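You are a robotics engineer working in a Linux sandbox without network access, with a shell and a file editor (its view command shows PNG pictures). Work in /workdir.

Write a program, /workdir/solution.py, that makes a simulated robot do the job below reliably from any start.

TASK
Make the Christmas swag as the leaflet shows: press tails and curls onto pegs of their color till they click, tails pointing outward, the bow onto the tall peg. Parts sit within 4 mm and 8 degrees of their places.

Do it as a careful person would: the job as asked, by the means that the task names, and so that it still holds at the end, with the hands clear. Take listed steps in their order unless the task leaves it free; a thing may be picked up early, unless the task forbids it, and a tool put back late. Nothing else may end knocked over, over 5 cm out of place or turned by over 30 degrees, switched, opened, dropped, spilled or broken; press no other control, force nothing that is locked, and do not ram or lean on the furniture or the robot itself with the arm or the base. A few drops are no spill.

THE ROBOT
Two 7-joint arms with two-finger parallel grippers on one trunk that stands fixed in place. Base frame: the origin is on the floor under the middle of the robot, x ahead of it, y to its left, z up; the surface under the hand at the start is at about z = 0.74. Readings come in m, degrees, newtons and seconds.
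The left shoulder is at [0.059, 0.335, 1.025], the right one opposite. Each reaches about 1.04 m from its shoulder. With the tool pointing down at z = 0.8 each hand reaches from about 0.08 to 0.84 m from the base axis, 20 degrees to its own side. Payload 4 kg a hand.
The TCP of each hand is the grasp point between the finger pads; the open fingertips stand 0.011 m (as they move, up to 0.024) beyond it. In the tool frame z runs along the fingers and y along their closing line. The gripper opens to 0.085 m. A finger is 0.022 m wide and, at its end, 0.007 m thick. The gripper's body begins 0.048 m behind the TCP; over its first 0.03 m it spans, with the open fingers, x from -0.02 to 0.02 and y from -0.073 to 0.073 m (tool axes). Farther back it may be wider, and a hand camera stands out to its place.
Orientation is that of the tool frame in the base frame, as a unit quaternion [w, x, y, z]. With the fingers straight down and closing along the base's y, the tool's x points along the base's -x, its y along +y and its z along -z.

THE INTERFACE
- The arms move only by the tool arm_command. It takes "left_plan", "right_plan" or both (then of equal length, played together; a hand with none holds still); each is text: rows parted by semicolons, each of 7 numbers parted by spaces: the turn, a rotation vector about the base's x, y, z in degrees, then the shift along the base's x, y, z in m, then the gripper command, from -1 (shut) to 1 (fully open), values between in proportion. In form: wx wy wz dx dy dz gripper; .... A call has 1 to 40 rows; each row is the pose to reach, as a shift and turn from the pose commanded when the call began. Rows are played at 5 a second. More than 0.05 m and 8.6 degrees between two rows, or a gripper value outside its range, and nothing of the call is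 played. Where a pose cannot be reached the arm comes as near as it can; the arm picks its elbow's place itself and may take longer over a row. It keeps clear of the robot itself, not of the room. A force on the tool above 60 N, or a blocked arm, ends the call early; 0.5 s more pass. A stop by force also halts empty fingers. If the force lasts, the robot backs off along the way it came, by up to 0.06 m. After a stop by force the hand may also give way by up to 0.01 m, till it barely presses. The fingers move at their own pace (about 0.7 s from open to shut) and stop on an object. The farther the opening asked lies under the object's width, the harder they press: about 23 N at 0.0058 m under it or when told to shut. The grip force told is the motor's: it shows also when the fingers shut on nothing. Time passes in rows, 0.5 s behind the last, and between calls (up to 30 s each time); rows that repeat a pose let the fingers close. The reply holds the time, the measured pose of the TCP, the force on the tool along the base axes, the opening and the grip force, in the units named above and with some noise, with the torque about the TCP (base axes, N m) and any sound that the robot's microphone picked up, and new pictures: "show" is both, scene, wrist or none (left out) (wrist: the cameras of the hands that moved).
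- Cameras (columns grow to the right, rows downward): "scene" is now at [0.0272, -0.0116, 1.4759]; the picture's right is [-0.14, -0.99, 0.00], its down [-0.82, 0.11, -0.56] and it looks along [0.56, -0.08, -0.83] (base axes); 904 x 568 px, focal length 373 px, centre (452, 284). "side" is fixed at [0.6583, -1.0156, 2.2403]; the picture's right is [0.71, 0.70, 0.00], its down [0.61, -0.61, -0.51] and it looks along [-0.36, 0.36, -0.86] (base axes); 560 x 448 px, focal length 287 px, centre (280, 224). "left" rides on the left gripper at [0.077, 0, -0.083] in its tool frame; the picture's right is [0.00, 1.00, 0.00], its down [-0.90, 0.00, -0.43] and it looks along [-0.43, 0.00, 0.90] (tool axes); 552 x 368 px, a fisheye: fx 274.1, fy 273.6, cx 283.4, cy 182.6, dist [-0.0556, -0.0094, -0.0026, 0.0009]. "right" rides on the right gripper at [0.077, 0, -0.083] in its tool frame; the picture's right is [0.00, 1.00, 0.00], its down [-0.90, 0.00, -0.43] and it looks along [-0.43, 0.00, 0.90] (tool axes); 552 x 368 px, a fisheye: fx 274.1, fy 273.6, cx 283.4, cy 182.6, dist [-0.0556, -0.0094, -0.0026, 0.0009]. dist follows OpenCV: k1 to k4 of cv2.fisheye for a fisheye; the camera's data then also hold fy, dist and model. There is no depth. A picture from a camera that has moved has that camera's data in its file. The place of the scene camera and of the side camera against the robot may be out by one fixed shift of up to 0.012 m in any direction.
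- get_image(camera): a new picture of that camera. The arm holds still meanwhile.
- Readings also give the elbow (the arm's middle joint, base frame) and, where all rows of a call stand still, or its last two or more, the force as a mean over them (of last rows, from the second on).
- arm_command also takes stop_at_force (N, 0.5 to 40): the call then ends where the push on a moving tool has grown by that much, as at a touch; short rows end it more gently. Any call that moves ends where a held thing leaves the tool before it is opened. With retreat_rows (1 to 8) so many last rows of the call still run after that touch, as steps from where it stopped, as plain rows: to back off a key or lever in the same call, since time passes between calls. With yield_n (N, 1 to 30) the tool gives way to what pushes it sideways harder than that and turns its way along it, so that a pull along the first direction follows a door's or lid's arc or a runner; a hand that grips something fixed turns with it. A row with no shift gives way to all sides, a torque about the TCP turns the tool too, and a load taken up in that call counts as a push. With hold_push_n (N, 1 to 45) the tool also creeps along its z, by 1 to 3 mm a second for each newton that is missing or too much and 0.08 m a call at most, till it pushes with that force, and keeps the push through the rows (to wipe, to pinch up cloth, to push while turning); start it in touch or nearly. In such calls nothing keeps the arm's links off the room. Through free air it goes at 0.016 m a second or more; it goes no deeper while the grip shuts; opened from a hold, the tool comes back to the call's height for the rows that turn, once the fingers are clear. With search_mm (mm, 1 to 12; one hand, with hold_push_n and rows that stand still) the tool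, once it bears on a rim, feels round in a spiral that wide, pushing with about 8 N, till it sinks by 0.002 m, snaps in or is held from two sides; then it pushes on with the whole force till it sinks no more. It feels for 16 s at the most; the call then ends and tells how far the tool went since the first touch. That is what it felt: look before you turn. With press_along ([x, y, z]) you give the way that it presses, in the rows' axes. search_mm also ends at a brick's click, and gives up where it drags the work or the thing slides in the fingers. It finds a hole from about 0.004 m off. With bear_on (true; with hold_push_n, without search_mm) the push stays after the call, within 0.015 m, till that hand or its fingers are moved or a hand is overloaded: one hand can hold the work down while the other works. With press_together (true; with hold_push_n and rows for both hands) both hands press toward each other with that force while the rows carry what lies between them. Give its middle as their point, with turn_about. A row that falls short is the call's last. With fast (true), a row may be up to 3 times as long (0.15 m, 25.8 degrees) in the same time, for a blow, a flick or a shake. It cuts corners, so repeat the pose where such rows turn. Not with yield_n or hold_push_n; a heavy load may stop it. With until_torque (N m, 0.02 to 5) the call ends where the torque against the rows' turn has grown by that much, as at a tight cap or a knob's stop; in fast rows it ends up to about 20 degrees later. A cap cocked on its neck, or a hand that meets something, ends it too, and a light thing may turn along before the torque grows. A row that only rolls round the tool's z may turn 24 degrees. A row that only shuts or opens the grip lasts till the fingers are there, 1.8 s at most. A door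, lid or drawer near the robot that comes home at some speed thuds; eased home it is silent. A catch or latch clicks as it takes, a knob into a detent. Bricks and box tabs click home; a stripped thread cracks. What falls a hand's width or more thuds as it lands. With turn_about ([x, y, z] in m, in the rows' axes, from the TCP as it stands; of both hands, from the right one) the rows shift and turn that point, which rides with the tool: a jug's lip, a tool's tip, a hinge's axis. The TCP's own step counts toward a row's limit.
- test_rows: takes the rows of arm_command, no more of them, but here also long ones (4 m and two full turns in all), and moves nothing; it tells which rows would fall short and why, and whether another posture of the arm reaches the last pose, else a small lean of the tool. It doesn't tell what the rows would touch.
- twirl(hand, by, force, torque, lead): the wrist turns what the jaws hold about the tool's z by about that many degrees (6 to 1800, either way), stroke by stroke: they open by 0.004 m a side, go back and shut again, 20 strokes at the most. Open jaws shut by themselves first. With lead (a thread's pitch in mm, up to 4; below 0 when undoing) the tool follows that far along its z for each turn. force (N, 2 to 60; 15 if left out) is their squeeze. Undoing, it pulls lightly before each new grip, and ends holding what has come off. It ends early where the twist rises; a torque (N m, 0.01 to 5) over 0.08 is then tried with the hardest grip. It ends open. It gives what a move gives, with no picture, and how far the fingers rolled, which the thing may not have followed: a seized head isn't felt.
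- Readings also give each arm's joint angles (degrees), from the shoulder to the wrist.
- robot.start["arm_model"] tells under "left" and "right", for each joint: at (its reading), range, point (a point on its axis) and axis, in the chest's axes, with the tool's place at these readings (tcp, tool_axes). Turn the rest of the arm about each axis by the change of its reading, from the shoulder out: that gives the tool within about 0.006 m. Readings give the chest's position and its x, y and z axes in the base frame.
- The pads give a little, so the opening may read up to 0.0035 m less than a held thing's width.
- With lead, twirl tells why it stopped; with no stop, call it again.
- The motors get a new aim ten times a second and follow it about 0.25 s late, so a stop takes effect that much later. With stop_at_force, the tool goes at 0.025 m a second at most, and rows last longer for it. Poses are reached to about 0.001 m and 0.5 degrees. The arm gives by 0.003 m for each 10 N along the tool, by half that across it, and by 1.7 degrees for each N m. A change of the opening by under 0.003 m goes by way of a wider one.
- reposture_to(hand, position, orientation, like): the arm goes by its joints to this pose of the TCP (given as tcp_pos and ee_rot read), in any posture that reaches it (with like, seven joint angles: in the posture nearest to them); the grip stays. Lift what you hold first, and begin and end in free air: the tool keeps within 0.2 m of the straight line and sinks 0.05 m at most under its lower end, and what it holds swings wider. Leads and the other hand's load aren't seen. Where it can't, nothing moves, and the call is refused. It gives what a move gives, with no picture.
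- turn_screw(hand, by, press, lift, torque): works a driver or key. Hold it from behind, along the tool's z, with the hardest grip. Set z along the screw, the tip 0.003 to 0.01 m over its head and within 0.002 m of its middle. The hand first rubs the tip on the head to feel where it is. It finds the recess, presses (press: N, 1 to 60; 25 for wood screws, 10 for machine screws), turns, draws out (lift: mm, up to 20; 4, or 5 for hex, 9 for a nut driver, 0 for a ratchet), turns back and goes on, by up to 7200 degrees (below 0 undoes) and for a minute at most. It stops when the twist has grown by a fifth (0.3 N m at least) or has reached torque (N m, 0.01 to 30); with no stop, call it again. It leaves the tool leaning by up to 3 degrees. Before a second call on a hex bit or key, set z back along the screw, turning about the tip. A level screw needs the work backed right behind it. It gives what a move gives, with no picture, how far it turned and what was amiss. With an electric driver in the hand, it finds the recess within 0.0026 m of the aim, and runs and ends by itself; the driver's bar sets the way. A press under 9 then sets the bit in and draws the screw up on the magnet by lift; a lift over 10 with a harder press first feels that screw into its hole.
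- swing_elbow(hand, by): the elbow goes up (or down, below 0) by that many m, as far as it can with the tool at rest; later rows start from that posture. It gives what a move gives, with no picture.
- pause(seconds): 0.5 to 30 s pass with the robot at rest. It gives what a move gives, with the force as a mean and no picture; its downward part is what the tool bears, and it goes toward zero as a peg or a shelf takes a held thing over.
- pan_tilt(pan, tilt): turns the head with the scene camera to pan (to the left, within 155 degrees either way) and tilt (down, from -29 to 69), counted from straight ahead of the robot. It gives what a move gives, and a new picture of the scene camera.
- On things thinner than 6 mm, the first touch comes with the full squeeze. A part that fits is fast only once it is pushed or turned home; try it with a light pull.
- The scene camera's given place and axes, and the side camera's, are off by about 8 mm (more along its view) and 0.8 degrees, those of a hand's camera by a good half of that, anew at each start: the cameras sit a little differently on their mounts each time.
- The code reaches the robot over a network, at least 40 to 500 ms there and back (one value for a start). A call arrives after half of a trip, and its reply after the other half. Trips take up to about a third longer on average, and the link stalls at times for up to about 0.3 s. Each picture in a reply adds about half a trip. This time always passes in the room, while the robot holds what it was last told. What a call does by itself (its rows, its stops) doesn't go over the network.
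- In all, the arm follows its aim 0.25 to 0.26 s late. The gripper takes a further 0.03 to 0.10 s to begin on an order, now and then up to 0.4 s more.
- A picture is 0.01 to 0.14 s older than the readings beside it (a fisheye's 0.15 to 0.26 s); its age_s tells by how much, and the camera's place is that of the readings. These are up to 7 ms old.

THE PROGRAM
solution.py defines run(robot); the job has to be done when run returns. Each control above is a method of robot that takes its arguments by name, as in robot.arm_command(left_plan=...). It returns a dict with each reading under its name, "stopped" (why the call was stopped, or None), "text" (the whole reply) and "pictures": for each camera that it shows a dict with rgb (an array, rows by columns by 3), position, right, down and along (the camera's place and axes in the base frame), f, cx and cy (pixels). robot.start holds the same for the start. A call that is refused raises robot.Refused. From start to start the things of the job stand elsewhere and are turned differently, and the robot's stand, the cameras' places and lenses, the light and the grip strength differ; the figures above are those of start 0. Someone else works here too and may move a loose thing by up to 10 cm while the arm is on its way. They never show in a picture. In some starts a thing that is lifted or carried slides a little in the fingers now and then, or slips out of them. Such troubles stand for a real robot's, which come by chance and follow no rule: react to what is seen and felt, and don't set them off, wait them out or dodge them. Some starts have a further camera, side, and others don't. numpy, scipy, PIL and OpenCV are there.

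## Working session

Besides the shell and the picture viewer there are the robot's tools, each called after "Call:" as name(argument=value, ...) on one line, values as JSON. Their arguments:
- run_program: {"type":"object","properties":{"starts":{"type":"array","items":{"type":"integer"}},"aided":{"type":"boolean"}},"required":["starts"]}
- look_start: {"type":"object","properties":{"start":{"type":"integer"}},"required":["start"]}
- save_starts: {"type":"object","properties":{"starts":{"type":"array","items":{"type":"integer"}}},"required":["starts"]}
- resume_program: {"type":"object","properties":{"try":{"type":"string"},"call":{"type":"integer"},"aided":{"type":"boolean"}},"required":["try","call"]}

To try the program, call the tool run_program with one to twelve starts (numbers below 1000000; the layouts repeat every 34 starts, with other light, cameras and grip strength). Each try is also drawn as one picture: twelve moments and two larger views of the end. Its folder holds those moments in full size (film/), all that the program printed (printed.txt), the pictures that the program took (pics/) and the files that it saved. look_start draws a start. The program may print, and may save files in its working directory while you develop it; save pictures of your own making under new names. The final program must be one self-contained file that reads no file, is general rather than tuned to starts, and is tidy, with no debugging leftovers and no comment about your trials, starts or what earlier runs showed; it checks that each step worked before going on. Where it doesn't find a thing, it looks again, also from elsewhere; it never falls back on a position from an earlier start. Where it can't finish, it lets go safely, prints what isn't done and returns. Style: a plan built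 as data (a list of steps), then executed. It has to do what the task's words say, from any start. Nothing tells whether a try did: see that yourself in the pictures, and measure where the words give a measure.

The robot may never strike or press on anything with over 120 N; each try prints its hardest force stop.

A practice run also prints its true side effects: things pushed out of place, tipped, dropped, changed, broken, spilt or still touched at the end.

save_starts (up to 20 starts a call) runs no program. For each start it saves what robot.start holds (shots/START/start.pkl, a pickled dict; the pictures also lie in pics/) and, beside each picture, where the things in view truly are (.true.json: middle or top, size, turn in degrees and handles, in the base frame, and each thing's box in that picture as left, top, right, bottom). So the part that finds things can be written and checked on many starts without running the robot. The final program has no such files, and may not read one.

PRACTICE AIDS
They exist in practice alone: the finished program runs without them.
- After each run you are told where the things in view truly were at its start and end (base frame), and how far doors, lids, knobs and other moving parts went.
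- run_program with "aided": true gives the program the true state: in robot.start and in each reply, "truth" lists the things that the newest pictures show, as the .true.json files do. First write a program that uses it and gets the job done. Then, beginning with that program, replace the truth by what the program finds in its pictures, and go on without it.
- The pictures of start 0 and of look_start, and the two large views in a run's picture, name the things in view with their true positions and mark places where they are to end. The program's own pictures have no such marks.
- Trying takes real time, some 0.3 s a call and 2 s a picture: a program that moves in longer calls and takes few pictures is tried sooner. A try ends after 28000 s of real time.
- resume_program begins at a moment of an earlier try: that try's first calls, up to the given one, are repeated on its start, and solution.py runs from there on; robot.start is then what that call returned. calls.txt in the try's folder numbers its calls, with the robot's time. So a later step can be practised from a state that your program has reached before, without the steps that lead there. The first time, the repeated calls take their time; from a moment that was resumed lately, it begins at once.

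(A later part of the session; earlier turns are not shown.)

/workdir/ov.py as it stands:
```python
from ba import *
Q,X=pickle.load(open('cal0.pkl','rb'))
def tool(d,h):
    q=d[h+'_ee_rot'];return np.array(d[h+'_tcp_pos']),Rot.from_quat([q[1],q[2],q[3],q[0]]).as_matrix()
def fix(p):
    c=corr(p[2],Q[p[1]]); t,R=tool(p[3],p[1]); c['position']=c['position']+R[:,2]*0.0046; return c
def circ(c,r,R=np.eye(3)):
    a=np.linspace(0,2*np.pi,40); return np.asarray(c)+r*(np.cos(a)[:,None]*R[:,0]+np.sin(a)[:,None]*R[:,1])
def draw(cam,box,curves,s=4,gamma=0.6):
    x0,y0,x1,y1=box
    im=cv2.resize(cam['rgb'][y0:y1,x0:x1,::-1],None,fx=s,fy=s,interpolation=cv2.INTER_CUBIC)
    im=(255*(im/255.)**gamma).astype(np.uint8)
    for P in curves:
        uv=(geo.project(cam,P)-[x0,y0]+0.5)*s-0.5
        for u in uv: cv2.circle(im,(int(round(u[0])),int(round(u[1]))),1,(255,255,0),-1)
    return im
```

```bash
cd /workdir; cat src/head.py; cut -c1-130 src/p0_maps.py | head -30; cat src/p1_shapes.py
```

```text
import itertools
from collections import namedtuple
from dataclasses import dataclass
from functools import lru_cache, partial

import cv2
import numpy as np
from scipy import fft, ndimage
from scipy.optimize import least_squares
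from scipy.spatial.transform import Rotation

DOTTED_MAP = """
....................................................
.......................r....r.......................
......................ggrrrggg......................
.....................gggggggrgg.....................
....................gggrrggrrrgg....................
...................gggrrgggrrrggg...................
..................ggggrrggggrrrggg..................
.................grrgrrggggggrrgrrgg................
................rrrrggggggggggggrrrr................
...............rrrrggggggggggggggrrrr...............
.............grrrrrggggrrggrrggggrrrrrg.............
............ggrrrrggggrrrggrrrggggrrrrgg............
...........ggrrrrgggggrrrggrrrgggggrrrrgg...........
..........ggggggggrrggrrrggrrrggrrgggggggg..........
.........ggggggggrrrggrrrggrrrrgrrrrggggggg.........
........ggggggggrrrrggrrrggrrrggrrrrrggggggg........
.......ggggggggrrrrrggrrrgggrrggrrrrrgggggggg.......
......gggggggggrrrrrggrrggggrgggrrrrrggggggggg......
.....gggrrrrgggrrrrrggggggggggggrrrrrgggrrrrggg.....
.....grrrrrrggggrrrggggggggggggggrrrggggrrrrrrg.....
....ggrrrrrrggggggggggggggggggggggggggggrrrrrrrg....
....grrrrrrrggggggggggggggggggggggggggggrrrrrrrg....
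...ggrrrrrrggggggggrggggggggggggrggggggggrrrrrrgg...
...ggrrrrrgggrggggrrrrggg..ggggrrrggggrgggrrrrrgg...
...ggggggggrrrrgggrrrrggg..gggrrrrgggrrrrggggggggg..
..ggggggggrrrrrggrrrrrggg..gggrrrrrggrrrrrgggggggg..
..ggggggggrrrrrrgrrrrrrgg..ggrrrrrrgrrrrrrrggggggg..
..gggggg.grrrrrrgrrrrrrgg...ggrrrrrgrrrrrrr.gggggg..
.............rrgggrrrrgg....ggrrrrgggrr.............
# Heights over the table, in m.
TABLE_Z = 0.74
TABLE_SIZE = np.array([0.70, 1.39])
WALL_GAP = 0.02
DISC_Z = 0.008
PIN_LENGTH = 0.011
LEAFLET_LEAN = 29.0
SEAT_Z = {"green": DISC_Z, "white": DISC_Z, "tan": DISC_Z, "red": DISC_Z, "tall": 0.036}

# The pegs in the frame's own axes (x runs to the tip), each with the heading that the leaflet
# gives the part on it.
Peg = namedtuple("Peg", "colour x y heading")
PEGS = [Peg(colour, x / 1000, y / 1000, heading) for colour, places in {
    "green": [(-170, 123.3, 80), (-170, -123.3, -80), (105, 58.6, 80), (105, -58.6, -80)],
    "white": [(-220, 0, 180), (-47, 94.4, 80), (-47, -94.4, -80), (220, 0, 0)],
    "tan": [(-55, 0, 0), (20, 0, 0), (95, 0, 0), (162, 0, 0)],
    "red": [(-85, 76, 0), (-85, -76, 0), (-15, 61, 0), (-15, -61, 0), (55, 56, 0), (55, -56, 0)],
    "tall": [(-160, 0, 0)],
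}.items() for x, y, heading in places]

# Colours, as shares of the table's white.
PALETTE = {
    "r": (0.64, 0.16, 0.16), "d": (0.43, 0.09, 0.10), "w": (0.86, 0.81, 0.83),
    "g": (0.43, 0.49, 0.27), "l": (0.54, 0.66, 0.34), "t": (0.70, 0.58, 0.49),
    "_": (1.0, 1.0, 1.0), "a": (0.80, 0.80, 0.80), "k": (0.42, 0.40, 0.40),
    "f": (0.78, 0.58, 0.55), "m": (0.40, 0.24, 0.22),
}
PLASTIC = (0.13, 0.23, 0.16)
PEG_COLOURS = {"green": (0.45, 0.75, 0.22), "white": (1.0, 1.0, 1.0), "tan": (0.85, 0.65, 0.35),
               "red": (0.95, 0.18, 0.15), "tall": PLASTIC}


# ---------------------------------------------------------------- poses (4 x 4 matrices)

def shift(x=0.0, y=0.0, z=0.0):
    pose = np.eye(4)
    pose[:3, 3] = x, y, z
    return pose


def turn(x=0.0, y=0.0, z=0.0):
    """The turn by a rotation vector given in degrees."""
    pose = np.eye(4)
    pose[:3, :3] = cv2.Rodrigues(np.radians([x, y, z]))[0]
    return pose


def carry(pose, points):
    return np.asarray(points) @ pose[:3, :3].T + pose[:3, 3]


def rotation_vector(pose):
    return Rotation.from_matrix(pose[:3, :3]).as_rotvec(degrees=True)


def heading(pose):
    return np.degrees(np.arctan2(pose[1, 0], pose[0, 0]))


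def tilt(pose):
    return np.degrees(np.arccos(np.clip(pose[2, 2], -1, 1)))


def apart(one, other):
    return np.linalg.norm(one[:2, 3] - other[:2, 3])


def wrapped(angle, period=360):
    return (angle + period / 2) % period - period / 2


# ---------------------------------------------------------------- what the things look like

def span(low, high, step):
    return np.linspace(low, high, max(2, int(np.ceil(abs(high - low) / step)) + 1))


def grid(*axes):
    return np.stack(np.meshgrid(*axes, indexing="ij"), -1).reshape(-1, len(axes))


def lathe(profile, step):
    """Points on the surface of revolution through the (radius, height) pairs of profile."""
    rings = []
    for start, end in zip(profile, profile[1:]):
        for radius, z in np.linspace(start, end, len(span(0, np.hypot(*np.subtract(end, start)), step))):
            angle = span(0, 2 * np.pi, step / max(radius, step))[:-1]
            rings.append(np.c_[radius * np.cos(angle), radius * np.sin(angle), np.full(len(angle), z)])
    return np.concatenate(rings)


def painted(points, colour):
    return np.c_[points, np.broadcast_to(colour, points.shape)]


def letters(text):
    return np.array([list(row) for row in text.split()])


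def nearest_of(mask):
    return tuple(ndimage.distance_transform_edt(~mask, return_distances=False, return_indices=True))


def sheet(cells, pitch, step):
    """Turn a letter map into flat points about its middle, with their colours."""
    filled = cells != "."
    colours = np.array([[PALETTE[c.lower()] for c in row] for row in cells[nearest_of(filled)]])
    middle = (np.array(cells.shape) - 1) / 2
    places = grid(*(span(-0.5, size - 0.5, step / pitch) for size in cells.shape))
    places = places[ndimage.map_coordinates(filled * 1.0, places.T, order=1, mode="grid-constant") > 0.45]
    colour = [ndimage.map_coordinates(colours[..., c], places.T, order=1, mode="nearest") for c in range(3)]
    return (places - middle) * pitch, np.transpose(colour)


def tail_look(text, step):
    flat, colour = sheet(letters(text), 0.0025, step)
    flat[:, 0] += 0.0475
    arch = np.interp(np.hypot(*flat.T), [0.012, 0.035, 0.05, 0.065, 0.08, 0.1],
                     [0.028, 0.031, 0.029, 0.023, 0.014, 0.003])
    return np.concatenate([
        np.c_[flat, arch, colour],
        painted(lathe([(0, 0), (0.008, 0), (0.008, 0.02)], step), PLASTIC),
        painted(lathe([(0.0085, 0.02), (0.0085, 0.032), (0.007, 0.032)], step), (0.18, 0.36, 0.2)),
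        painted(lathe([(0.0068, 0.033), (0.0068, 0.034), (0, 0.034)], step), (0.77, 0.22, 0.24))])


def curl_look(mesh, high_rim, low_rim, step):
    """A round foot and four rolls that lean outward, two of them a little higher."""
    pieces = [painted(lathe([(0, 0), (0.013, 0), (0.013, 0.003), (0.006, 0.003), (0.006, 0.014)], step), PLASTIC)]
    radius = 0.016
    for x, y, top, rim in ((0.012, 0.0125, 0.0775, high_rim), (-0.012, -0.0125, 0.0775, high_rim),
                           (-0.0137, 0.0135, 0.069, low_rim), (0.0137, -0.0135, 0.069, low_rim)):
        wall = lathe([(0.003, 0.012), (radius, 0.55 * top), (radius - 0.0005, top - 0.004)], step)
        edge = lathe([(radius, top - 0.004), (radius, top), (radius - 0.005, top)], step)
        slope = np.array([x, y]) / (top - 0.008)
        for points, colour in ((wall, mesh), (edge, rim)):
            sideways = np.outer(points[:, 2] - 0.008, slope)
            pieces.append(painted(points + np.c_[sideways, -points[:, :2] @ slope], colour))
    return np.concatenate(pieces)


def bow_look(step):
    """Capitals in the bow's map are the upper loops; the lower ones run on beneath them."""
    cells = letters(BOW_MAP)
    upper = np.char.isupper(cells)
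    flat, colour = sheet(np.where(upper, cells[nearest_of(np.char.islower(cells))], cells), 0.003, step)
    lower = np.c_[flat, np.interp(np.hypot(*flat.T), [0, 0.055, 0.07, 0.08], [0.03, 0.042, 0.039, 0.03]), colour]
    flat, colour = sheet(np.where(upper, cells, "."), 0.003, step)
    z = np.interp(np.hypot(*flat.T), [0.015, 0.04, 0.055], [0.06, 0.073, 0.066])
    knot = (abs(flat[:, 0]) < 0.011) & (abs(flat[:, 1]) < 0.015)
    z[knot] = 0.076 + 0.013 * np.sqrt(1 - (flat[knot, 0] / 0.0115) ** 2)
    return np.concatenate([lower, np.c_[flat, z, colour]])


def leaflet_look(step):
    """The printed face; the origin is the middle of its lower edge."""
    flat, colour = sheet(letters(LEAFLET_MAP), 0.01, step)
    face = np.c_[np.zeros(len(flat)), -flat[:, 1], 0.15 - flat[:, 0]]
    return np.c_[carry(turn(y=LEAFLET_LEAN), face), colour]


def frame_outline(step):
    flat = grid(span(-0.236, 0.243, step), span(-0.152, 0.152, step))
    return flat[abs(flat[:, 1]) < np.interp(flat[:, 0], [-0.236, 0.243], [0.152, 0.034])]


def peg_look(colour, step):
    seat = SEAT_Z[colour]
    post = [(0.006, DISC_Z), (0.006, seat - 0.003), (0.009, seat - 0.003), (0.009, seat), (0.003, seat)]
    return np.concatenate([
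        painted(lathe([(0.013, DISC_Z - 0.003), (0.013, DISC_Z), (0.0109, DISC_Z)], step), PLASTIC),
        painted(lathe([(0.0102, DISC_Z), (0.003, DISC_Z)] + (post if seat > DISC_Z else []), step),
                PEG_COLOURS[colour]),
        painted(lathe([(0.0023, seat), (0.0023, seat + PIN_LENGTH), (0, seat + PIN_LENGTH)], step), PALETTE["w"])])


def frame_look(step):
    flat = frame_outline(step)
    return np.concatenate([painted(np.c_[flat, np.full(len(flat), 0.002)], PALETTE["f"])]
                          + [peg_look(peg.colour, step) + (peg.x, peg.y, 0, 0, 0, 0) for peg in PEGS])


@lru_cache(None)
def look_of(name, step):
    """A thing's surface as rows of x, y, z, red, green, blue, about step apart."""
    if name in PEG_COLOURS:
        return peg_look(name, step)
    return {"dotted tail": partial(tail_look, DOTTED_MAP),
            "striped tail": partial(tail_look, STRIPED_MAP),
            "jute curl": partial(curl_look, (0.39, 0.27, 0.22), (0.55, 0.46, 0.38), (0.53, 0.44, 0.37)),
            "red curl": partial(curl_look, (0.33, 0.19, 0.17), (0.47, 0.18, 0.15), (0.40, 0.37, 0.28)),
            "bow": bow_look, "leaflet": leaflet_look, "frame": frame_look}[name](step)


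# ---------------------------------------------------------------- the room that things take up

def drums(*sizes):
    """Points on upright drums, each given as (x, y, radius, bottom, top)."""
    return np.concatenate([lathe([(0, low), (radius, low), (radius, top), (0, top)], 0.002) + (x, y, 0)
                           for x, y, radius, low, top in sizes])


def leaflet_bulk():
    flat = grid(span(-0.004, 0.19, 0.0015), span(-0.212, 0.212, 0.0015))
    return np.c_[flat, np.clip((flat[:, 0] + 0.004) / np.tan(np.radians(LEAFLET_LEAN)), 0, 0.265)]


def frame_bulk():
    flat = frame_outline(0.0015)
    pegs = [(peg.x, peg.y, 0.006, 0, SEAT_Z[peg.colour] + PIN_LENGTH) for peg in PEGS]
    return np.concatenate([np.c_[flat, np.full(len(flat), DISC_Z)], drums((-0.24, 0, 0.02, 0, DISC_Z), *pegs)])


TAIL_BULK = drums((0, 0, 0.009, 0, 0.034),
                  *[(x, side * y, radius, low, top) for side in (1, -1) for x, y, radius, low, top in
                    ((0.022, 0.009, 0.01, 0.015, 0.032), (0.04, 0.02, 0.018, 0.015, 0.032),
                     (0.058, 0.04, 0.019, 0.004, 0.026), (0.074, 0.018, 0.017, 0.002, 0.023))])
CURL_BULK = drums((0, 0, 0.013, 0, 0.02), (0, 0, 0.026, 0.02, 0.078))
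BOW_BULK = drums((0, 0, 0.016, 0, 0.093), (0, 0, 0.077, 0.008, 0.048), (0, 0, 0.055, 0.048, 0.074))
```

```bash
cd /workdir; cat src/p2_vision.py
```

```text
# ---------------------------------------------------------------- pictures

def hand_boxes(opening):
    """The hand as boxes in tool axes: (x from, x to, y from, y to, z from, z to)."""
    pad, tip = opening / 2, 0.024 - 0.013 * (opening / 0.085) ** 2
    finger = [(0.011, pad, pad + 0.007, tip - 0.018, tip),
              (0.011, pad, pad + 0.011, tip - 0.031, tip - 0.018),
              (0.014, pad, pad + 0.016, tip - 0.040, tip - 0.031),
              (0.014, pad, pad + 0.024, tip - 0.050, tip - 0.040),
              (0.019, 0.6 * pad + 0.0035, pad + 0.032, -0.05, tip - 0.050),
              (0.020, 0, max(pad + 0.032, 0.06), -0.09, -0.05)]
    boxes = [(-x, x, side * y0, side * y1, z0, z1) for x, y0, y1, z0, z1 in finger for side in (1, -1)]
    return boxes + [(-0.034, 0.034, -0.04, 0.04, -0.095, -0.075)]


WRIST_BOXES = [(0.055, 0.1, -0.016, 0.016, -0.125, -0.078), (-0.06, 0.06, -0.03, 0.03, -0.145, -0.105),
               (0.03, 0.072, -0.047, 0.047, -0.185, -0.14), (-0.042, 0.042, -0.042, 0.042, -0.36, -0.09)]


def box_points(box, step):
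    axes = [span(box[k], box[k + 1], step) for k in (0, 2, 4)]
    return np.concatenate([grid(*(a[[0, -1]] if k == face else a for k, a in enumerate(axes)))
                           for face in range(3)])


def features(rgb):
    """Brightness and two colour contrasts, all zero on the bare table."""
    level = np.maximum(rgb.mean(-1), 0) + 0.12
    return np.stack([0.35 * np.log(level / 1.12), 0.7 * (rgb[..., 0] - rgb[..., 1]) / level,
                     0.7 * (rgb[..., 1] - rgb[..., 2]) / level], -1)


class View:
    """One picture with its camera; for a hand's camera also the tool's pose and opening."""

    def __init__(self, picture, tool=None, opening=None):
        self.given = np.eye(4)
        self.given[:3] = np.transpose([picture[key] for key in ("right", "down", "along", "position")])
        self.pose = self.given
        self.focal = np.array([picture["f"], picture.get("fy", picture["f"])])
        self.centre = np.array([picture["cx"], picture["cy"]])
        self.lens = picture["dist"] if picture.get("model") == "fisheye" else None
        self.tool, self.opening = tool, opening
        self.raw = np.float32(picture["rgb"])
        self.blurred = {}

    @property
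    def eye(self):
        return self.pose[:3, 3]

    def mounted(self, mount, table):
        """Apply the correction of the camera's mount, mask the hand and balance on the table's white."""
        self.pose = self.given @ mount
        clear = np.ones(self.raw.shape[:2], np.uint8)
        if self.tool is not None:
            rows, columns = np.indices(clear.shape)
            clear[np.hypot(columns - self.centre[0], rows - self.centre[1]) > 0.95 * self.focal[0]] = 0
            for box in hand_boxes(self.opening):
                outline = self.project(carry(self.tool, box_points(box, 0.01)))
                cv2.fillConvexPoly(clear, cv2.convexHull(np.int32(np.round(outline))), 0)
        self.clear = np.float32(cv2.erode(clear, np.ones((5, 5), np.uint8)))
        top = grid(span(*table[:, 0], 0.006), span(*table[:, 1], 0.006), [TABLE_Z])
        pixels = self.project(top)
        colours = self.lookup(self.raw, pixels[self.seen(pixels)])
        if len(colours) < 100:
            colours = self.raw.reshape(-1, 3)
        paleness = colours.min(1)
        self.rgb = self.raw / np.float32(np.median(colours[paleness >= np.percentile(paleness, 70)], 0) + 1)
        self.blurred = {}
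        return self

    def bent(self, angle):
        k, square = self.lens, angle * angle
        return 1 + square * (k[0] + square * (k[1] + square * (k[2] + square * k[3])))

    def project(self, points):
        local = (points - self.eye) @ self.pose[:3, :3]
        if self.lens is None:
            scale = 1 / np.maximum(local[..., 2], 1e-3)
        else:
            radius = np.hypot(local[..., 0], local[..., 1]) + 1e-9
            angle = np.minimum(np.arctan2(radius, local[..., 2]), 1.4)
            scale = angle * self.bent(angle) / radius
        return local[..., :2] * scale[..., None] * self.focal + self.centre

    def rays(self, pixels):
        flat = (pixels - self.centre) / self.focal
        reach = np.hypot(flat[..., 0], flat[..., 1]) + 1e-9
        angle = np.arctan(reach)
        if self.lens is not None:
            for _ in range(8):
                angle = reach / self.bent(np.minimum(angle, 1.4))
        local = np.concatenate([flat * (np.sin(angle) / reach)[..., None], np.cos(angle)[..., None]], -1)
        return local @ self.pose[:3, :3].T

    @staticmethod
    def lookup(image, pixels):
        flat = np.float32(pixels).reshape(-1, 2)
        padded = np.resize(flat, (len(flat) // 512 + 1, 512, 2))
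        values = cv2.remap(image, padded, None, cv2.INTER_LINEAR)
        return values.reshape(-1, *image.shape[2:])[:len(flat)].reshape(*pixels.shape[:-1], *image.shape[2:])

    def seen(self, pixels):
        return self.lookup(self.clear, pixels) > 0.99

    def slant(self, points):
        """How far from straight down the camera looks at these points, in degrees."""
        away = points - self.eye
        return np.degrees(np.arctan2(np.hypot(away[..., 0], away[..., 1]), -away[..., 2]))

    def feature_image(self, blur):
        """The picture's features after a blur (in pixels) that takes nothing from the hand."""
        blur = max(0.5, round(blur * 2) / 2)
        if blur not in self.blurred:
            share = cv2.GaussianBlur(self.clear, (0, 0), blur)[..., None] + 1e-3
            self.blurred[blur] = features(cv2.GaussianBlur(self.rgb * self.clear[..., None], (0, 0), blur) / share)
        return self.blurred[blur]


# ---------------------------------------------------------------- matching looks to pictures

class Template:
    """How a thing at a pose should appear in one view, kept as points that ride with the thing."""

    def __init__(self, name, pose, view, blur, margin=None):
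        grain = 0.0007 if blur < 0.001 else 0.0013 if blur < 0.003 else 0.0025
        look = look_of(name, grain)
        points = carry(pose, look[:, :3])
        depth = np.linalg.norm(points - view.eye, axis=1)
        pixels_per_m = view.focal[0] / np.median(depth)
        cell = max(1.0, 1.4 * grain * pixels_per_m)
        self.view, self.blur = view, blur * pixels_per_m
        margin = (0.002 + 2 * blur if margin is None else margin) * pixels_per_m / cell
        pixels = view.project(points).clip(-100, np.add(view.raw.shape[1::-1], 100))
        corner = pixels.min(0) - (margin + 3) * cell
        cells = np.int32(np.round((pixels - corner) / cell))
        order = np.argsort(-depth)
        front = np.full(tuple(cells.max(0) + int(margin) + 4), -1)
        front[tuple(cells[order].T)] = order
        gap, nearest = ndimage.distance_transform_edt(front < 0, return_indices=True)
        front = front[tuple(nearest)]
        colour = np.where(ndimage.binary_closing(gap == 0)[..., None], look[front, 3:], 1.0)
        colour = cv2.GaussianBlur(np.float32(colour), (0, 0), np.hypot(self.blur, 0.7) / cell)
        kept = np.argwhere(gap <= margin)
        kept = kept[::1 + len(kept) // 3000]
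        rays = view.rays(kept * cell + corner)
        self.points = carry(np.linalg.inv(pose), view.eye + rays * depth[front[tuple(kept.T)], None])
        self.expected = features(colour[tuple(kept.T)])

    def below(self, height):
        """Keep only what lies lower than height on the thing."""
        kept = self.points[:, 2] < height
        self.points, self.expected = self.points[kept], self.expected[kept]
        return self

    def observed(self, points):
        pixels = self.view.project(points)
        return self.view.lookup(self.view.feature_image(self.blur), pixels), self.view.seen(pixels)

    def scores(self, poses):
        """How well picture and template agree at each pose (1 at best), and the share that is in sight."""
        points = self.points @ np.transpose(poses[:, :3, :3], (0, 2, 1)) + poses[:, None, :3, 3]
        found, seen = self.observed(points)
        weight = seen[..., None] / (seen.sum(1)[:, None, None] + 1e-6)
        found_mean, own_mean = (weight * found).sum(1), (weight * self.expected).sum(1)
        found, own = found - found_mean[:, None], self.expected - own_mean[:, None]
        spread = (weight * (found ** 2 + own ** 2)).sum((1, 2)) + 0.5 * ((found_mean - own_mean) ** 2).sum(1)
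        return 2 * (weight * found * own).sum((1, 2)) / (spread + 1e-6), seen.mean(1)

    def misfit(self, pose, used):
        found = self.observed(carry(pose, self.points[used]))[0]
        found, own = found - found.mean(0), self.expected[used] - self.expected[used].mean(0)
        return found / (found.std() + 1e-6) - own / (own.std() + 1e-6)


def on_table(pose):
    """The ways in which a thing can move on the table: x and y in mm, the turn in degrees."""
    place = shift(*pose[:3, 3])
    return lambda v: shift(v[0] / 1000, v[1] / 1000) @ place @ turn(z=v[2]) @ np.linalg.inv(place) @ pose


def align(templates, moved, freedoms, rounds=8):
    """The values for which the pose moved(values) makes the templates fit their pictures best."""
    values = np.zeros(freedoms)
    for _ in range(rounds):
        pose = moved(values)
        used = [(t, t.observed(carry(pose, t.points))[1]) for t in templates]
        used = [(t, seen) for t, seen in used if seen.sum() > 30]
        if not used:
            break

        def misfit(change):
            trial = moved(values + change)
            return np.concatenate([t.misfit(trial, seen) for t, seen in used])

        error = misfit(0)
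        weight = np.repeat(1 / np.sqrt(1 + (error ** 2).sum(1) / 2), 3)
        slopes = np.transpose([(misfit(0.5 * e) - misfit(-0.5 * e)).ravel() * weight for e in np.eye(freedoms)])
        step = -np.linalg.solve(slopes.T @ slopes + 0.05 * np.eye(freedoms), slopes.T @ (error.ravel() * weight))
        values = values + np.clip(1.3 * step, -5, 5)
        if abs(step).max() < 0.05:
            break
    return values


def settle(name, pose, views, blurs):
    """Refine a thing's place on the table, coarse to fine. Returns pose, score and the share in sight."""
    for blur in blurs:
        templates = [Template(name, pose, view, blur) for view in views]
        moved = on_table(pose)
        pose = moved(align(templates, moved, 3))
    scores, shares = np.transpose([np.ravel(t.scores(pose[None])) for t in templates])
    return pose, scores @ shares / (shares.sum() + 1e-6), shares.max()


def locate_peg(view, peg, frame, blurs=(0.002, 0.0007)):
    """Where this view shows the peg's foot on the table, or None."""
    pose = expected = frame @ shift(peg.x, peg.y)
    outline = view.project(carry(pose, lathe([(0.014, DISC_Z), (0.014, DISC_Z + 0.001)], 0.006)))
    if view.slant(pose[:3, 3]) > 50 or view.seen(outline).mean() < 0.9:
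        return None
    for blur in blurs:
        template = Template(peg.colour, pose, view, blur, margin=0.002 + blur if peg.colour == "tall" else 0.0)
        pose = shift(*align([template], lambda v: shift(*v / 1000) @ pose, 2) / 1000) @ pose
    return pose[:3, 3] if template.scores(pose[None])[0][0] > 0.55 and apart(pose, expected) < 0.012 else None


class Finder:
    """Searches a top view made from a picture for one look, at all places and headings."""

    def __init__(self, name, rest, cell=0.004, size=128, headings=range(0, 360, 10)):
        self.name, self.rest, self.cell, self.size, self.headings = name, rest, cell, size, list(headings)
        look = look_of(name, 0.0007)
        points = carry(rest, look[:, :3])
        order = np.argsort(points[:, 2])
        fine = 3
        spectra = []
        for angle in self.headings:
            cells = np.int32(np.round(carry(turn(z=angle), points[order])[:, :2] / cell * fine + 1))
            colour = np.ones((size * fine, size * fine, 3), np.float32)
            colour[tuple((cells + size // 2 * fine).T)] = look[order, 3:]
            colour = cv2.resize(colour, (size, size), interpolation=cv2.INTER_AREA)
            window = ndimage.binary_dilation(colour.min(2) < 0.95, iterations=2)[..., None]
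            own = features(cv2.GaussianBlur(colour, (0, 0), 0.8)) * window
            spectra.append(fft.rfft2(np.fft.ifftshift(np.float32(np.dstack([own, window])), (0, 1)), axes=(0, 1)))
        self.spectra, self.energy = np.conj(spectra), (own ** 2).sum()
        self.height = TABLE_Z + np.median(points[:, 2])

    def candidates(self, view, middle, table, least):
        """Poses at which the match peaks above least, best first."""
        offsets = (np.arange(self.size) - self.size // 2) * self.cell
        places = grid(middle[0] + offsets, middle[1] + offsets, [self.height]).reshape(self.size, self.size, 3)
        pixels = view.project(places)
        beyond = view.eye + (places - view.eye) * (TABLE_Z - view.eye[2]) / (self.height - view.eye[2])
        seen = view.seen(pixels)
        inside = seen & ((beyond[..., :2] > table[0]) & (beyond[..., :2] < table[1])).all(-1)
        found = view.lookup(view.feature_image(0.9 * self.cell * view.focal[0] / (view.eye[2] - self.height)), pixels)
        light = ndimage.grey_closing(np.where(inside, found[..., 0], -0.3), size=int(0.1 / self.cell))
        found[..., 0] -= np.maximum(ndimage.uniform_filter(light, 9), -0.25)
        found *= np.where(inside | seen & (np.hypot(found[..., 1], found[..., 2]) > 0.12), 1, 0)[..., None]
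        spectrum = fft.rfft2(np.float32(np.dstack([found, (found ** 2).sum(-1)])), axes=(0, 1)) * self.spectra
        score = 2 * fft.irfft2(spectrum[..., :3].sum(-1)) / (fft.irfft2(spectrum[..., 3]) + self.energy)
        best = score.max(0)
        peaks = np.argwhere((best == ndimage.maximum_filter(best, 9)) & (best > least))
        return [shift(*places[i, j, :2], TABLE_Z) @ turn(z=self.headings[score[:, i, j].argmax()]) @ self.rest
                for i, j in sorted(peaks, key=lambda peak: -best[tuple(peak)])]
```

```bash
cd /workdir; cat ex/base.py; ls ex; cat t3.py; cat mont.py; cat cal2.py
```

```text
import numpy as np, cv2, pickle
from scipy.spatial.transform import Rotation as Rot

DOWN = np.array([[-1.,0,0],[0,1,0],[0,0,-1]])
CAM_P = np.array([0.077,0,-0.083])
def rz(d): return Rot.from_euler('z',d,degrees=True).as_matrix()
def ry(d): return Rot.from_euler('y',d,degrees=True).as_matrix()
def rx(d): return Rot.from_euler('x',d,degrees=True).as_matrix()
class B:
    def __init__(s,robot):
        s.r=robot; s.last=dict(robot.start); s.g={h:float(np.clip(robot.start[h+'_grip_width']/0.0425-1,-1,1)) for h in('left','right')}; s.log=[]
    def pose(s,h):
        q=s.last[h+'_ee_rot']
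        return np.array(s.last[h+'_tcp_pos'],float), Rot.from_quat([q[1],q[2],q[3],q[0]]).as_matrix()
    def upd(s,r,tag=''):
        s.last.update(r)
        d=dict(r); d['tag']=tag; s.log.append(d)
        return r
    def rows(s,h,p,R,g,step=0.04):
        p0,R0=s.pose(h)
        w=Rot.from_matrix(R@R0.T).as_rotvec(degrees=True); d=np.array(p)-p0
        n=int(max(1,np.ceil(np.linalg.norm(d)/step),np.ceil(np.linalg.norm(w)/8)))
        return [list(w*i/n)+list(d*i/n)+[g] for i in range(1,n+1)]
    def go(s,h,p=None,R=None,g=None,step=0.04,hold=0,tag='',**kw):
        p0,R0=s.pose(h)
        if p is None:p=p0
        if R is None:R=R0
        if g is not None:s.g[h]=g
        rows=s.rows(h,p,R,s.g[h],step); rows+=[rows[-1]]*hold
        return s.raw(h,rows,tag=tag,**kw)
    def raw(s,h,rows,tag='',**kw):
        t=';'.join(' '.join('%.5f'%v for v in r) for r in rows)
        r=s.upd(s.r.arm_command(**{h+'_plan':t},**kw),tag)
        s.say(h,r,tag)
        return r
    def say(s,h,r,tag):
        extra=[l for l in r['text'].split('\n') if not l.startswith(('left_','right_','chest','head','clock'))]
        print(tag,h,'E',r[h+'_elbow'],'t',r['clock'],r[h+'_tcp_pos'],r[h+'_ee_rot'],'F',r[h+'_contact_force'],'T',r[h+'_ft_torque'],'w',r[h+'_grip_width'],r[h+'_gripper_force'],'J',r[h+'_joint angles'],r['stopped'],extra)
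    def pic(s,c,tag=''):
        return s.upd(s.r.get_image(camera=c),tag)['pictures'][c]
    def look(s,h,target,dist,yaw,pitch,tag=''):
        R=rz(yaw)@ry(-pitch)@DOWN
        al=R@np.array([-0.431,0,0.902])
        p=np.array(target)-al*dist-R@CAM_P
        s.go(h,p,R,tag=tag)
        return s.pic(h,tag)
    def turn(s,h,p,y0,y1,tag=''):
        p0,R0=s.pose(h)
        n=int(np.ceil(abs(y1-y0)/120)) or 1
        for i in range(1,n+1):
            s.go(h,p0+(np.array(p)-p0)*i/n,rz(y0+(y1-y0)*i/n)@DOWN,hold=2,tag=tag)
    def save(s,n='log.pkl'):
        pickle.dump(s.log,open(n,'wb'))
FO=np.array([0.5185,-0.0889]); FY=-88.69
def peg(u,v): return FO+rz(FY)[:2,:2]@np.array([u,v])/1000
def d2(a): return np.array([np.cos(np.radians(a)),np.sin(np.radians(a))])
def brief(s,h,r,tag):
    extra=[l for l in r['text'].split('\n') if not l.startswith(('left','right','chest','head','clock','truth'))]
    print(tag,h[0],r['clock'],r[h+'_tcp_pos'],'F',r[h+'_contact_force'],'T',r[h+'_ft_torque'],'w',r[h+'_grip_width'],r[h+'_gripper_force'],r['stopped'] or '',extra or '')
B.say=brief
def fine(b,h,p,R,tag=''):
    b.go(h,p,R,hold=2,tag=tag); b.go(h,p,R,hold=2,tag=tag)
def step(b,h,dz,n,tag='step'):
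    for i in range(n):
        r=b.raw(h,[[0,0,0,0,0,dz,b.g[h]]]*3,tag)
        if r[h+'_contact_force'][2]>30: break
def tr(b,i):
    t=b.last['truth'][i]; return np.array(t['centre']),t['yaw'],t['tilt']
def near(b,name,xy):
    L=[t for t in b.last['truth'] if name in t['name']]
    t=min(L,key=lambda t:np.linalg.norm(np.array(t['centre'][:2])-xy[:2])); return np.array(t['centre']),t['yaw'],t['tilt']
SH={'left':np.array([0.059,0.335,1.025]),'right':np.array([0.059,-0.335,1.025])}; SIDE={'left':1,'right':-1}
def az(h,p): return np.degrees(np.arctan2(p[1]-SH[h][1],p[0]-SH[h][0]))
def RR(y,l): return rz(y)@ry(l)@DOWN
ST={'left':[0.,0.],'right':[0.,0.]}
def mv(b,h,p,yaw,lean,g=None,tag='',hold=2,**kw):
    p0,_=b.pose(h); y0,l0=ST[h]; p=np.array(p,float)
    if g is not None: b.g[h]=g
    n=int(max(1,np.ceil(np.linalg.norm(p-p0)/0.045),np.ceil(np.hypot(yaw-y0,lean-l0)/8)))
    way=[(p0+(p-p0)*i/n,RR(y0+(yaw-y0)*i/n,l0+(lean-l0)*i/n)) for i in range(1,n+1)]
    pc,Rc=b.pose(h)
    for k in range(0,n,20):
        rows=[list(Rot.from_matrix(R@Rc.T).as_rotvec(degrees=True))+list(q-pc)+[b.g[h]] for q,R in way[k:k+20]]
        last=k+20>=n
        r=b.raw(h,rows+[rows[-1]]*(hold if last else 0),tag,**(kw if last else {}))
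        pc,Rc=way[k:k+20][-1]
        if 'reach' in r['text']: print('SHORT',tag,[l for l in r['text'].split('\n') if 'reach' in l])
    ST[h]=[yaw,lean]
    return r
def over(b,h,xy,z,rel,lean,tag,**kw):
    yaw=az(h,xy)+SIDE[h]*rel
    return mv(b,h,np.r_[xy,z]-RR(yaw,lean)@CAM_P,yaw,lean,tag=tag,show='wrist',**kw)
base.py
e1.py
e2.py
e3.py
e4.py
e5.py
e6.py
e7.py
import time,pickle,sys
for f in('head','p0_maps','p1_shapes','p2_vision'): exec(open(f'src/{f}.py').read())
from mont import *
C=pickle.load(open('cal8.pkl','rb'));Q=pickle.load(open('cal10.pkl','rb'));C[1,'left'],C[1,'right']=Q['left'],Q['right']
TAB=np.array([[0.18,-0.71],[0.88,0.68]])
def mk(p,s=1):
    h=p[1];d=p[3];q=d[h+'_ee_rot'];T=shift(*d[h+'_tcp_pos']);T[:3,:3]=Rotation.from_quat([*q[1:],q[0]]).as_matrix()
    m=C[s,h];return View(p[2],T,d[h+'_grip_width']).mounted(shift(*m[:3])@turn(*np.degrees(m[3:6])),TAB)
NAMES={'dotted':'dotted tail','striped':'striped tail','jute':'jute curl','red':'red curl','bow':'bow'}
def truepose(t):
    T=shift(*t['centre'][:2],t['foot_top_z'][0])@turn(z=t['yaw'])
    return T@shift(-0.0425) if 'tails' in t['name'] else T
def show(v,items,box=None):
    im=np.clip(v.rgb*200,0,255).astype(np.uint8);syn=np.full_like(im,200)
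    for look,T in items:
        P=carry(T,look[:,:3]);o=np.argsort(-np.linalg.norm(P-v.eye,axis=1));uv=np.round(v.project(P[o])).astype(int)
        ok=(uv>=0).all(1)&(uv<im.shape[1::-1]).all(1);syn[uv[ok,1],uv[ok,0]]=np.clip(look[o][ok,3:]*200,0,255)
    e=cv2.morphologyEx(v.clear,cv2.MORPH_GRADIENT,np.ones((2,2)))>0;im[e]=(0,255,255)
    return im[...,::-1],syn[...,::-1]
import sys,cv2,numpy as np,pickle
def mont(ims,cols,scale=1,out='v/a.png',labels=None):
    h=max(i.shape[0] for i in ims); w=max(i.shape[1] for i in ims)
    T=[]
    for k,i in enumerate(ims):
        t=np.zeros((h,w,3),np.uint8); t[:i.shape[0],:i.shape[1]]=i
        t=cv2.resize(t,None,fx=scale,fy=scale,interpolation=cv2.INTER_CUBIC if scale>=1 else cv2.INTER_AREA)
        if labels: cv2.putText(t,str(labels[k]),(3,14),0,0.5,(0,255,255),1)
        T.append(t)
    while len(T)%cols: T.append(T[0]*0)
    cv2.imwrite(out,np.vstack([np.hstack(T[i:i+cols]) for i in range(0,len(T),cols)]))
def pics(run):
    L=pickle.load(open(run+'/log.pkl','rb'))
    last={}
    for i,d in enumerate(L):
        last.update({k:v for k,v in d.items() if k!='pictures'}); L[i]={**last,**d}
    return [(d['tag'],c,p,d) for d in L for c,p in (d.get('pictures') or {}).items()]
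from ov import *
import json
PEG={'g':[(-170,123.3),(-170,-123.3),(105,58.6),(105,-58.6)],'w':[(-220,0),(-47,94.4),(-47,-94.4),(220,0)],'t':[(-55,0),(20,0),(95,0),(162,0)],'r':[(-85,76),(-85,-76),(-15,61),(-15,-61),(55,56),(55,-56)]}
U=np.array([p for k in PEG for p in PEG[k]])/1000
def pegs(f):
    c,s=np.cos(f[2]),np.sin(f[2]); return np.c_[U@np.array([[c,s],[-s,c]])+f[:2],np.full(18,f[3])]
def calib(P,f0,verbose=True):
    x=np.r_[np.zeros(6),f0]
    for it in range(4):
        obs=[]
        for j,p in enumerate(P):
            cc=corr(p[2],x[:6]);X=pegs(x[6:])
            for i in range(18):
                v=X[i]-cc['position'];v/=np.linalg.norm(v);uv=geo.project(cc,X[i])
                if -v[2]<0.62 or v@cc['along']<0.7 or not(15<uv[1]<350):continue
                c,r,q=disc(cc,X[i],kinds[i])
                if it<2:c,r,q=disc(cc,c,kinds[i])
                if q>0.7 and abs(r-0.0105)<0.001: obs.append((j,i,geo.project(cc,c)))
        def res(x):
            pr=[geo.project(corr(p[2],x[:6]),pegs(x[6:])) for p in P]
            return np.concatenate([pr[j][i]-uv for j,i,uv in obs])
        s=least_squares(res,x,loss='soft_l1',f_scale=0.5,x_scale=0.001);x=s.x
    e=s.fun.reshape(-1,2);J=np.array([o[0] for o in obs])
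    if verbose: print(np.round(x[:6]*1000,1),np.round(x[6:],4),'rms %.2f'%np.sqrt(np.mean(s.fun**2)),[(int((J==j).sum()),*np.round(e[J==j].mean(0),2).tolist()) for j in range(len(P))])
    return x
if __name__=='__main__':
  out={}
  for s in (1,5,13,21):
    P=pics(f'runs/008_start{s}');fr=P[0][3]['truth'][0];y=np.radians(fr['yaw'])
    f0=[fr['centre'][0]+0.013*np.cos(y),fr['centre'][1]+0.013*np.sin(y),y,0.7485]
    for h in ('left','right'):
        L=[p for p in P if p[1]==h and p[0].startswith('cal')]
        if len(L)>3: out[s,h]=calib(L,f0)
  pickle.dump(out,open('cal8.pkl','wb'))
```

View /workdir/start0/pics/000_scene.png

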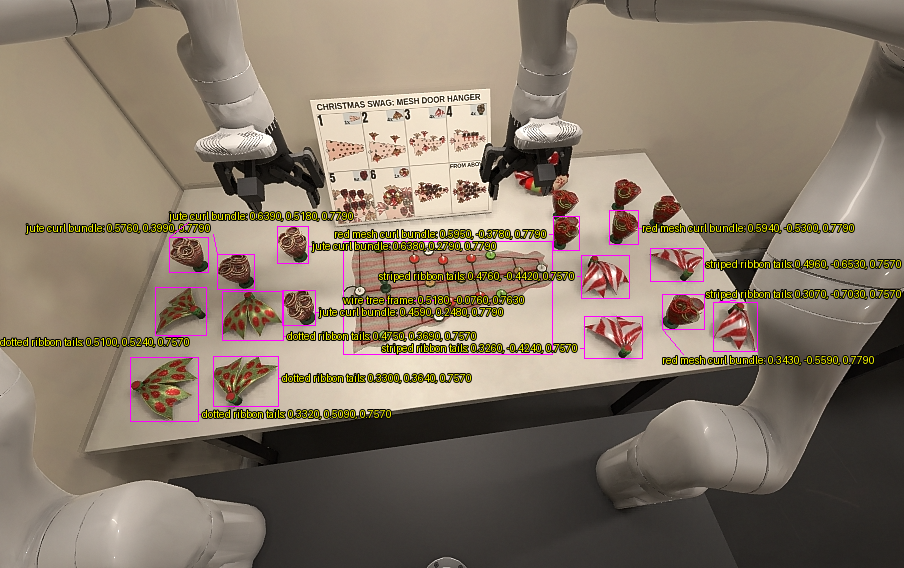

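```bash
cd /workdir; cat ex/e6.py; cat ex/e7.py; cat t5.py; cat t6.py
```

```text
def run(robot):
    b=B(robot); B.say=lambda *a:None
    F=[np.array([0.4833,0.039]),-88.3]
    def pg(u,v): return F[0]+rz(F[1])[:2,:2]@np.array([u,v])/1000
    def yw(h,p,y):
        rel=(SIDE[h]*(y-az(h,p)))%360
        return az(h,p)+SIDE[h]*rel
    def to(h,p,y,g=None,**k):
        mv(b,h,p,y,0,g=g,hold=2); return mv(b,h,p,y,0,hold=3,**k)
    def insert(h,n,z1):
        out=[]
        for i in range(n):
            r=b.raw(h,[[0,0,0,0,0,-0.001,b.g[h]]]*3,'step')
            f=r[h+'_contact_force']
            out.append('%.4f:%.0f,%.0f,%.0f%s'%(r[h+'_tcp_pos'][2],*f,'SNAP' if 'snap' in r['text'] else ''))
            if f[2]>28: break
        print('   ',' '.join(out))
    def fr():
        b.pic('scene'); t=[t for t in b.last['truth'] if 'frame' in t['name']][0]; return t['centre'],t['yaw']
    try:
        mv(b,'left',[0.36,0.34,1.08],90,0)
        # bow
        h='right'; c=np.array([0.7228,-0.3725]); 
        for y,g in ((-147.5,0.2),(-57.5,0.4)):
            to(h,np.r_[c,0.87],y,g=g,show='wrist',tag='bow')
            r=b.go(h,np.r_[c,0.80],step=0.005,stop_at_force=3,show='wrist',tag='bow'); print('bow down',y,r[h+'_tcp_pos'],r[h+'_contact_force'],r['stopped'])
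            b.raw(h,[[0,0,0,0,0,0.008 if r['stopped'] else 0,g]]*2)
            r=b.go(h,g=-1,hold=5,show='wrist',tag='bow'); print('  shut',r[h+'_tcp_pos'],r[h+'_grip_width'],r[h+'_contact_force'])
            r=b.raw(h,[[0,0,0,0,0,0.03,-1]]*4,show='wrist',tag='bow'); print('  up',r[h+'_grip_width'],r[h+'_contact_force'])
            b.raw(h,[[0,0,0,0,0,-0.03,-1]]*4)
            b.go(h,g=g,hold=5); to(h,np.r_[c,0.87],y,show='wrist',tag='bow')
        mv(b,h,[0.45,-0.4,0.95],-100,0)
        jobs=[('right','striped',(0.39,-0.466),(220,0),0,0),('right','striped',(0.423,-0.626),(-47,-94.4),-80,3),
              ('left','dotted',(0.408,0.415),(-170,123.3),80,2),('left','dotted',(0.454,0.573),(-170,-123.3),-80,4.5),
              ('left','jute',(0.585,0.382),(-55,0),0,0),('left','jute',(0.53,0.462),(95,0),0,3),('left','jute',(0.602,0.564),(20,0),0,4.5)]
        T=robot.start['truth']; last='right'
        for h,n,xy,uv,a,off in jobs:
            if h!=last: mv(b,last,[0.36,SIDE[last]*0.45,1.08],SIDE[last]*90,0)
            last=h
            t=min(T,key=lambda t:np.hypot(*(np.array(t['centre'][:2])-xy))); c=np.array(t['centre'][:2]); y=t['yaw']
            tail=n in('striped','dotted')
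            if tail: p=c-0.051*d2(y); z=0.773; g=0
            else:
                p=c; z=0.815; g=0.8
                y=min([y+90*k for k in range(4)],key=lambda q:abs((SIDE[h]*(q-az(h,p)))%360-180))
            y=yw(h,p,y)
            mv(b,h,np.r_[p,0.92],y,0,g=g); to(h,np.r_[p,z],y); b.go(h,g=-1,hold=5); mv(b,h,np.r_[p,0.93],y,0)
            tg=pg(*uv); y2=yw(h,tg,F[1]+a if tail else F[1]+180)
            q=tg-(0.0085*d2(y2) if tail else 0)
            mv(b,h,np.r_[q,0.93],y2,0); r=to(h,np.r_[q,z+0.024],y2,show='wrist',tag='hover')
            c,yy,tl=near(b,n,tg); s=c[:2]-(0.0425*d2(yy) if tail else 0)
            e=tg-s; print(n,uv,'off',off,'err',(e*1000).round(1),'z',c[2],'yaw',yy,y2,'tilt',tl,'w',r[h+'_grip_width'])
            q=q+e+off/1000*d2(F[1]+90)
            to(h,np.r_[q,z+0.022],y2,show='wrist',tag='hover2')
            insert(h,24,0)
            b.pic(h,'in'); print('   ',near(b,n,tg))
            b.go(h,g=0 if tail else 0.5,hold=4); mv(b,h,np.r_[q,0.93],y2,0,show='wrist',tag='after')
            print('   ',near(b,n,tg),fr())
            t=[t for t in b.last['truth'] if 'frame' in t['name']][0]
            o=np.array(t['centre'][:2])+0.0135*d2(t['yaw'])
            if np.linalg.norm(o-F[0])>0.0015: F[0]=o; F[1]=t['yaw']
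    finally:
        b.save()
def run(robot):
    b=B(robot); B.say=lambda *a:None
    fc=np.array([0.483,0.039])
    def aim(h,t,dx,dy,z,rel,tag):
        yaw=az(h,t)+SIDE[h]*rel
        c=np.r_[np.array(t)+dx*d2(yaw)+dy*d2(yaw+90),z]
        lean=float(np.clip(18+np.degrees(np.arctan2(dx,z-0.77)),-15,35))
        mv(b,h,c-RR(yaw,lean)@CAM_P,yaw,lean,hold=4,tag=tag,show='wrist')
    try:
        for h in SH: mv(b,h,[0.36,SIDE[h]*0.34,1.08],SIDE[h]*90,0)
        b.pic('scene','park')
        for h in SH:
            for t,dx,z,rel in ((fc+(0,0.12),0,0.99,120),(fc-(0,0.1),0,0.99,120),(fc,-0.13,0.92,180),(fc,0,0.98,240),(fc,-0.13,0.92,320)):
                aim(h,t,dx,0,z,rel,'cal')
            L={'left':(('dotted',(0.408,0.415)),('jute',(0.585,0.382))),'right':(('striped',(0.39,-0.466)),('red',(0.419,-0.308)),('bow',(0.7228,-0.3725)))}[h]
            for n,t in L:
                z=0.97 if n in('dotted','striped') else 1.0
                for dx,dy,rel in ((-0.1,0,320),(-0.07,0.07,320),(-0.07,-0.07,320),(0,0,180),(0,0.09,180),(0,-0.09,180),(-0.05,0,180)):
                    aim(h,t,dx,dy,z,rel,n)
            print(robot.test_rows(**{h+'_plan':'0 0 0 -0.2 0 0 1; 0 0 90 -0.2 0 0 1;0 0 180 -0.2 0 0 1;0 0 270 -0.2 0 0 1;0 0 0 0.4 0 0 1'}))
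            mv(b,h,[0.36,SIDE[h]*0.34,1.08],SIDE[h]*90,0)
    finally:
        b.save()
from fitcurl import *
import collections
rng=np.random.default_rng(0);R=collections.defaultdict(list);t0=time.time()
def sc(n,q,v,b): return Template(n,q,v,b).scores(q[None])[0][0]
for k,v,T,sl,_ in data:
    n=NAMES[k];c=shift(*rng.normal(0,0.003,2))@T@turn(z=rng.uniform(0,360))
    pose=settle(n,c,[v],(0.004,))[0]
    pose=max((pose@turn(z=a) for a in range(0,180,15)),key=lambda q:sc(n,q,v,0.003))
    V=[settle(n,pose@turn(z=a),[v],(0.002,)) for a in(0,90,180,270)]
    pose,s,sh=max(V,key=lambda x:x[1])
    pose,s,sh=settle(n,pose,[v],(0.0012,))
    o=settle(NAMES['red' if k=='jute' else 'jute'],pose,[v],(0.0012,))[1]
    e=np.linalg.inv(T)@pose
    R[k,sl<10].append((s,s-o,*(e[:2,3]*1000),wrapped(heading(e),90),abs(heading(e))>45))
print((time.time()-t0)/len(data))
for k,A in R.items():
    A=np.array(A);print(k,len(A),'min',A[:,:2].min(0).round(2),'mean',A.mean(0).round(2),'sd',A[:,2:5].std(0).round(1),'max',abs(A[:,2:5]).max(0).round(1))
from t3 import *
F=shift(0.4827,0.039,0.74)@turn(z=-88.37)
P=pics('runs/010_start1');E={c:[] for c in PEG_COLOURS};t0=time.time()
rng=np.random.default_rng(0)
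for p in P:
    if p[0]!='cal':continue
    v=mk(p);m=C[1,p[1]];F=shift(m[6],m[7],m[9]-0.008)@turn(z=np.degrees(m[8]))
    for peg in PEGS:
        x=locate_peg(v,peg,shift(*rng.normal(0,0.0025,2))@F);g=(F@shift(peg.x,peg.y))
        if x is not None:
            d=g[:2,3]-v.eye[:2];d/=np.linalg.norm(d);e=(x-g[:3,3])[:2]*1000
            E[peg.colour].append((e@d,e@[-d[1],d[0]],*e,Template(peg.colour,shift(*x),v,0.0007,0.0027 if peg.colour=='tall' else 0).scores(shift(*x)[None])[0][0]))
print(time.time()-t0)
for c,e in E.items():
    if e: print(c,len(e),np.mean(e,0).round(2),np.std(e,0).round(2),np.min(e,0)[-1].round(2))
P=pics('runs/009_start1')
for i in (15,16,20,21,30,31,35,36,40,41):
    p=P[i];v=mk(p);T=p[3]['truth']
    t=min(T[1:],key=lambda t:apart(truepose(t),v.tool));tp=truepose(t);n=[NAMES[k] for k in NAMES if k in t['name']][0]
    out=[]
    for low in(0.006,1):
      for x0 in(-2,2):
        pose=shift(*v.tool[:2,0]*x0/1000)@tp
        for b in(0.0015,0.0007):
            tm=Template(n,pose,v,b).below(low);mv=on_table(pose);pose=mv(align([tm],mv,3)) if low>.5 else mv([*align([tm],lambda q:mv([*q,0]),2),0])
        out.append('%s %.1f s%.2f'%((v.tool[:2,:2].T@(pose[:2,3]-tp[:2,3])*1000).round(1),wrapped(heading(pose)-heading(tp)),tm.scores(pose[None])[0][0]))
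    print(n,(np.linalg.inv(v.tool)@tp)[:3,3].round(4),*out)
```

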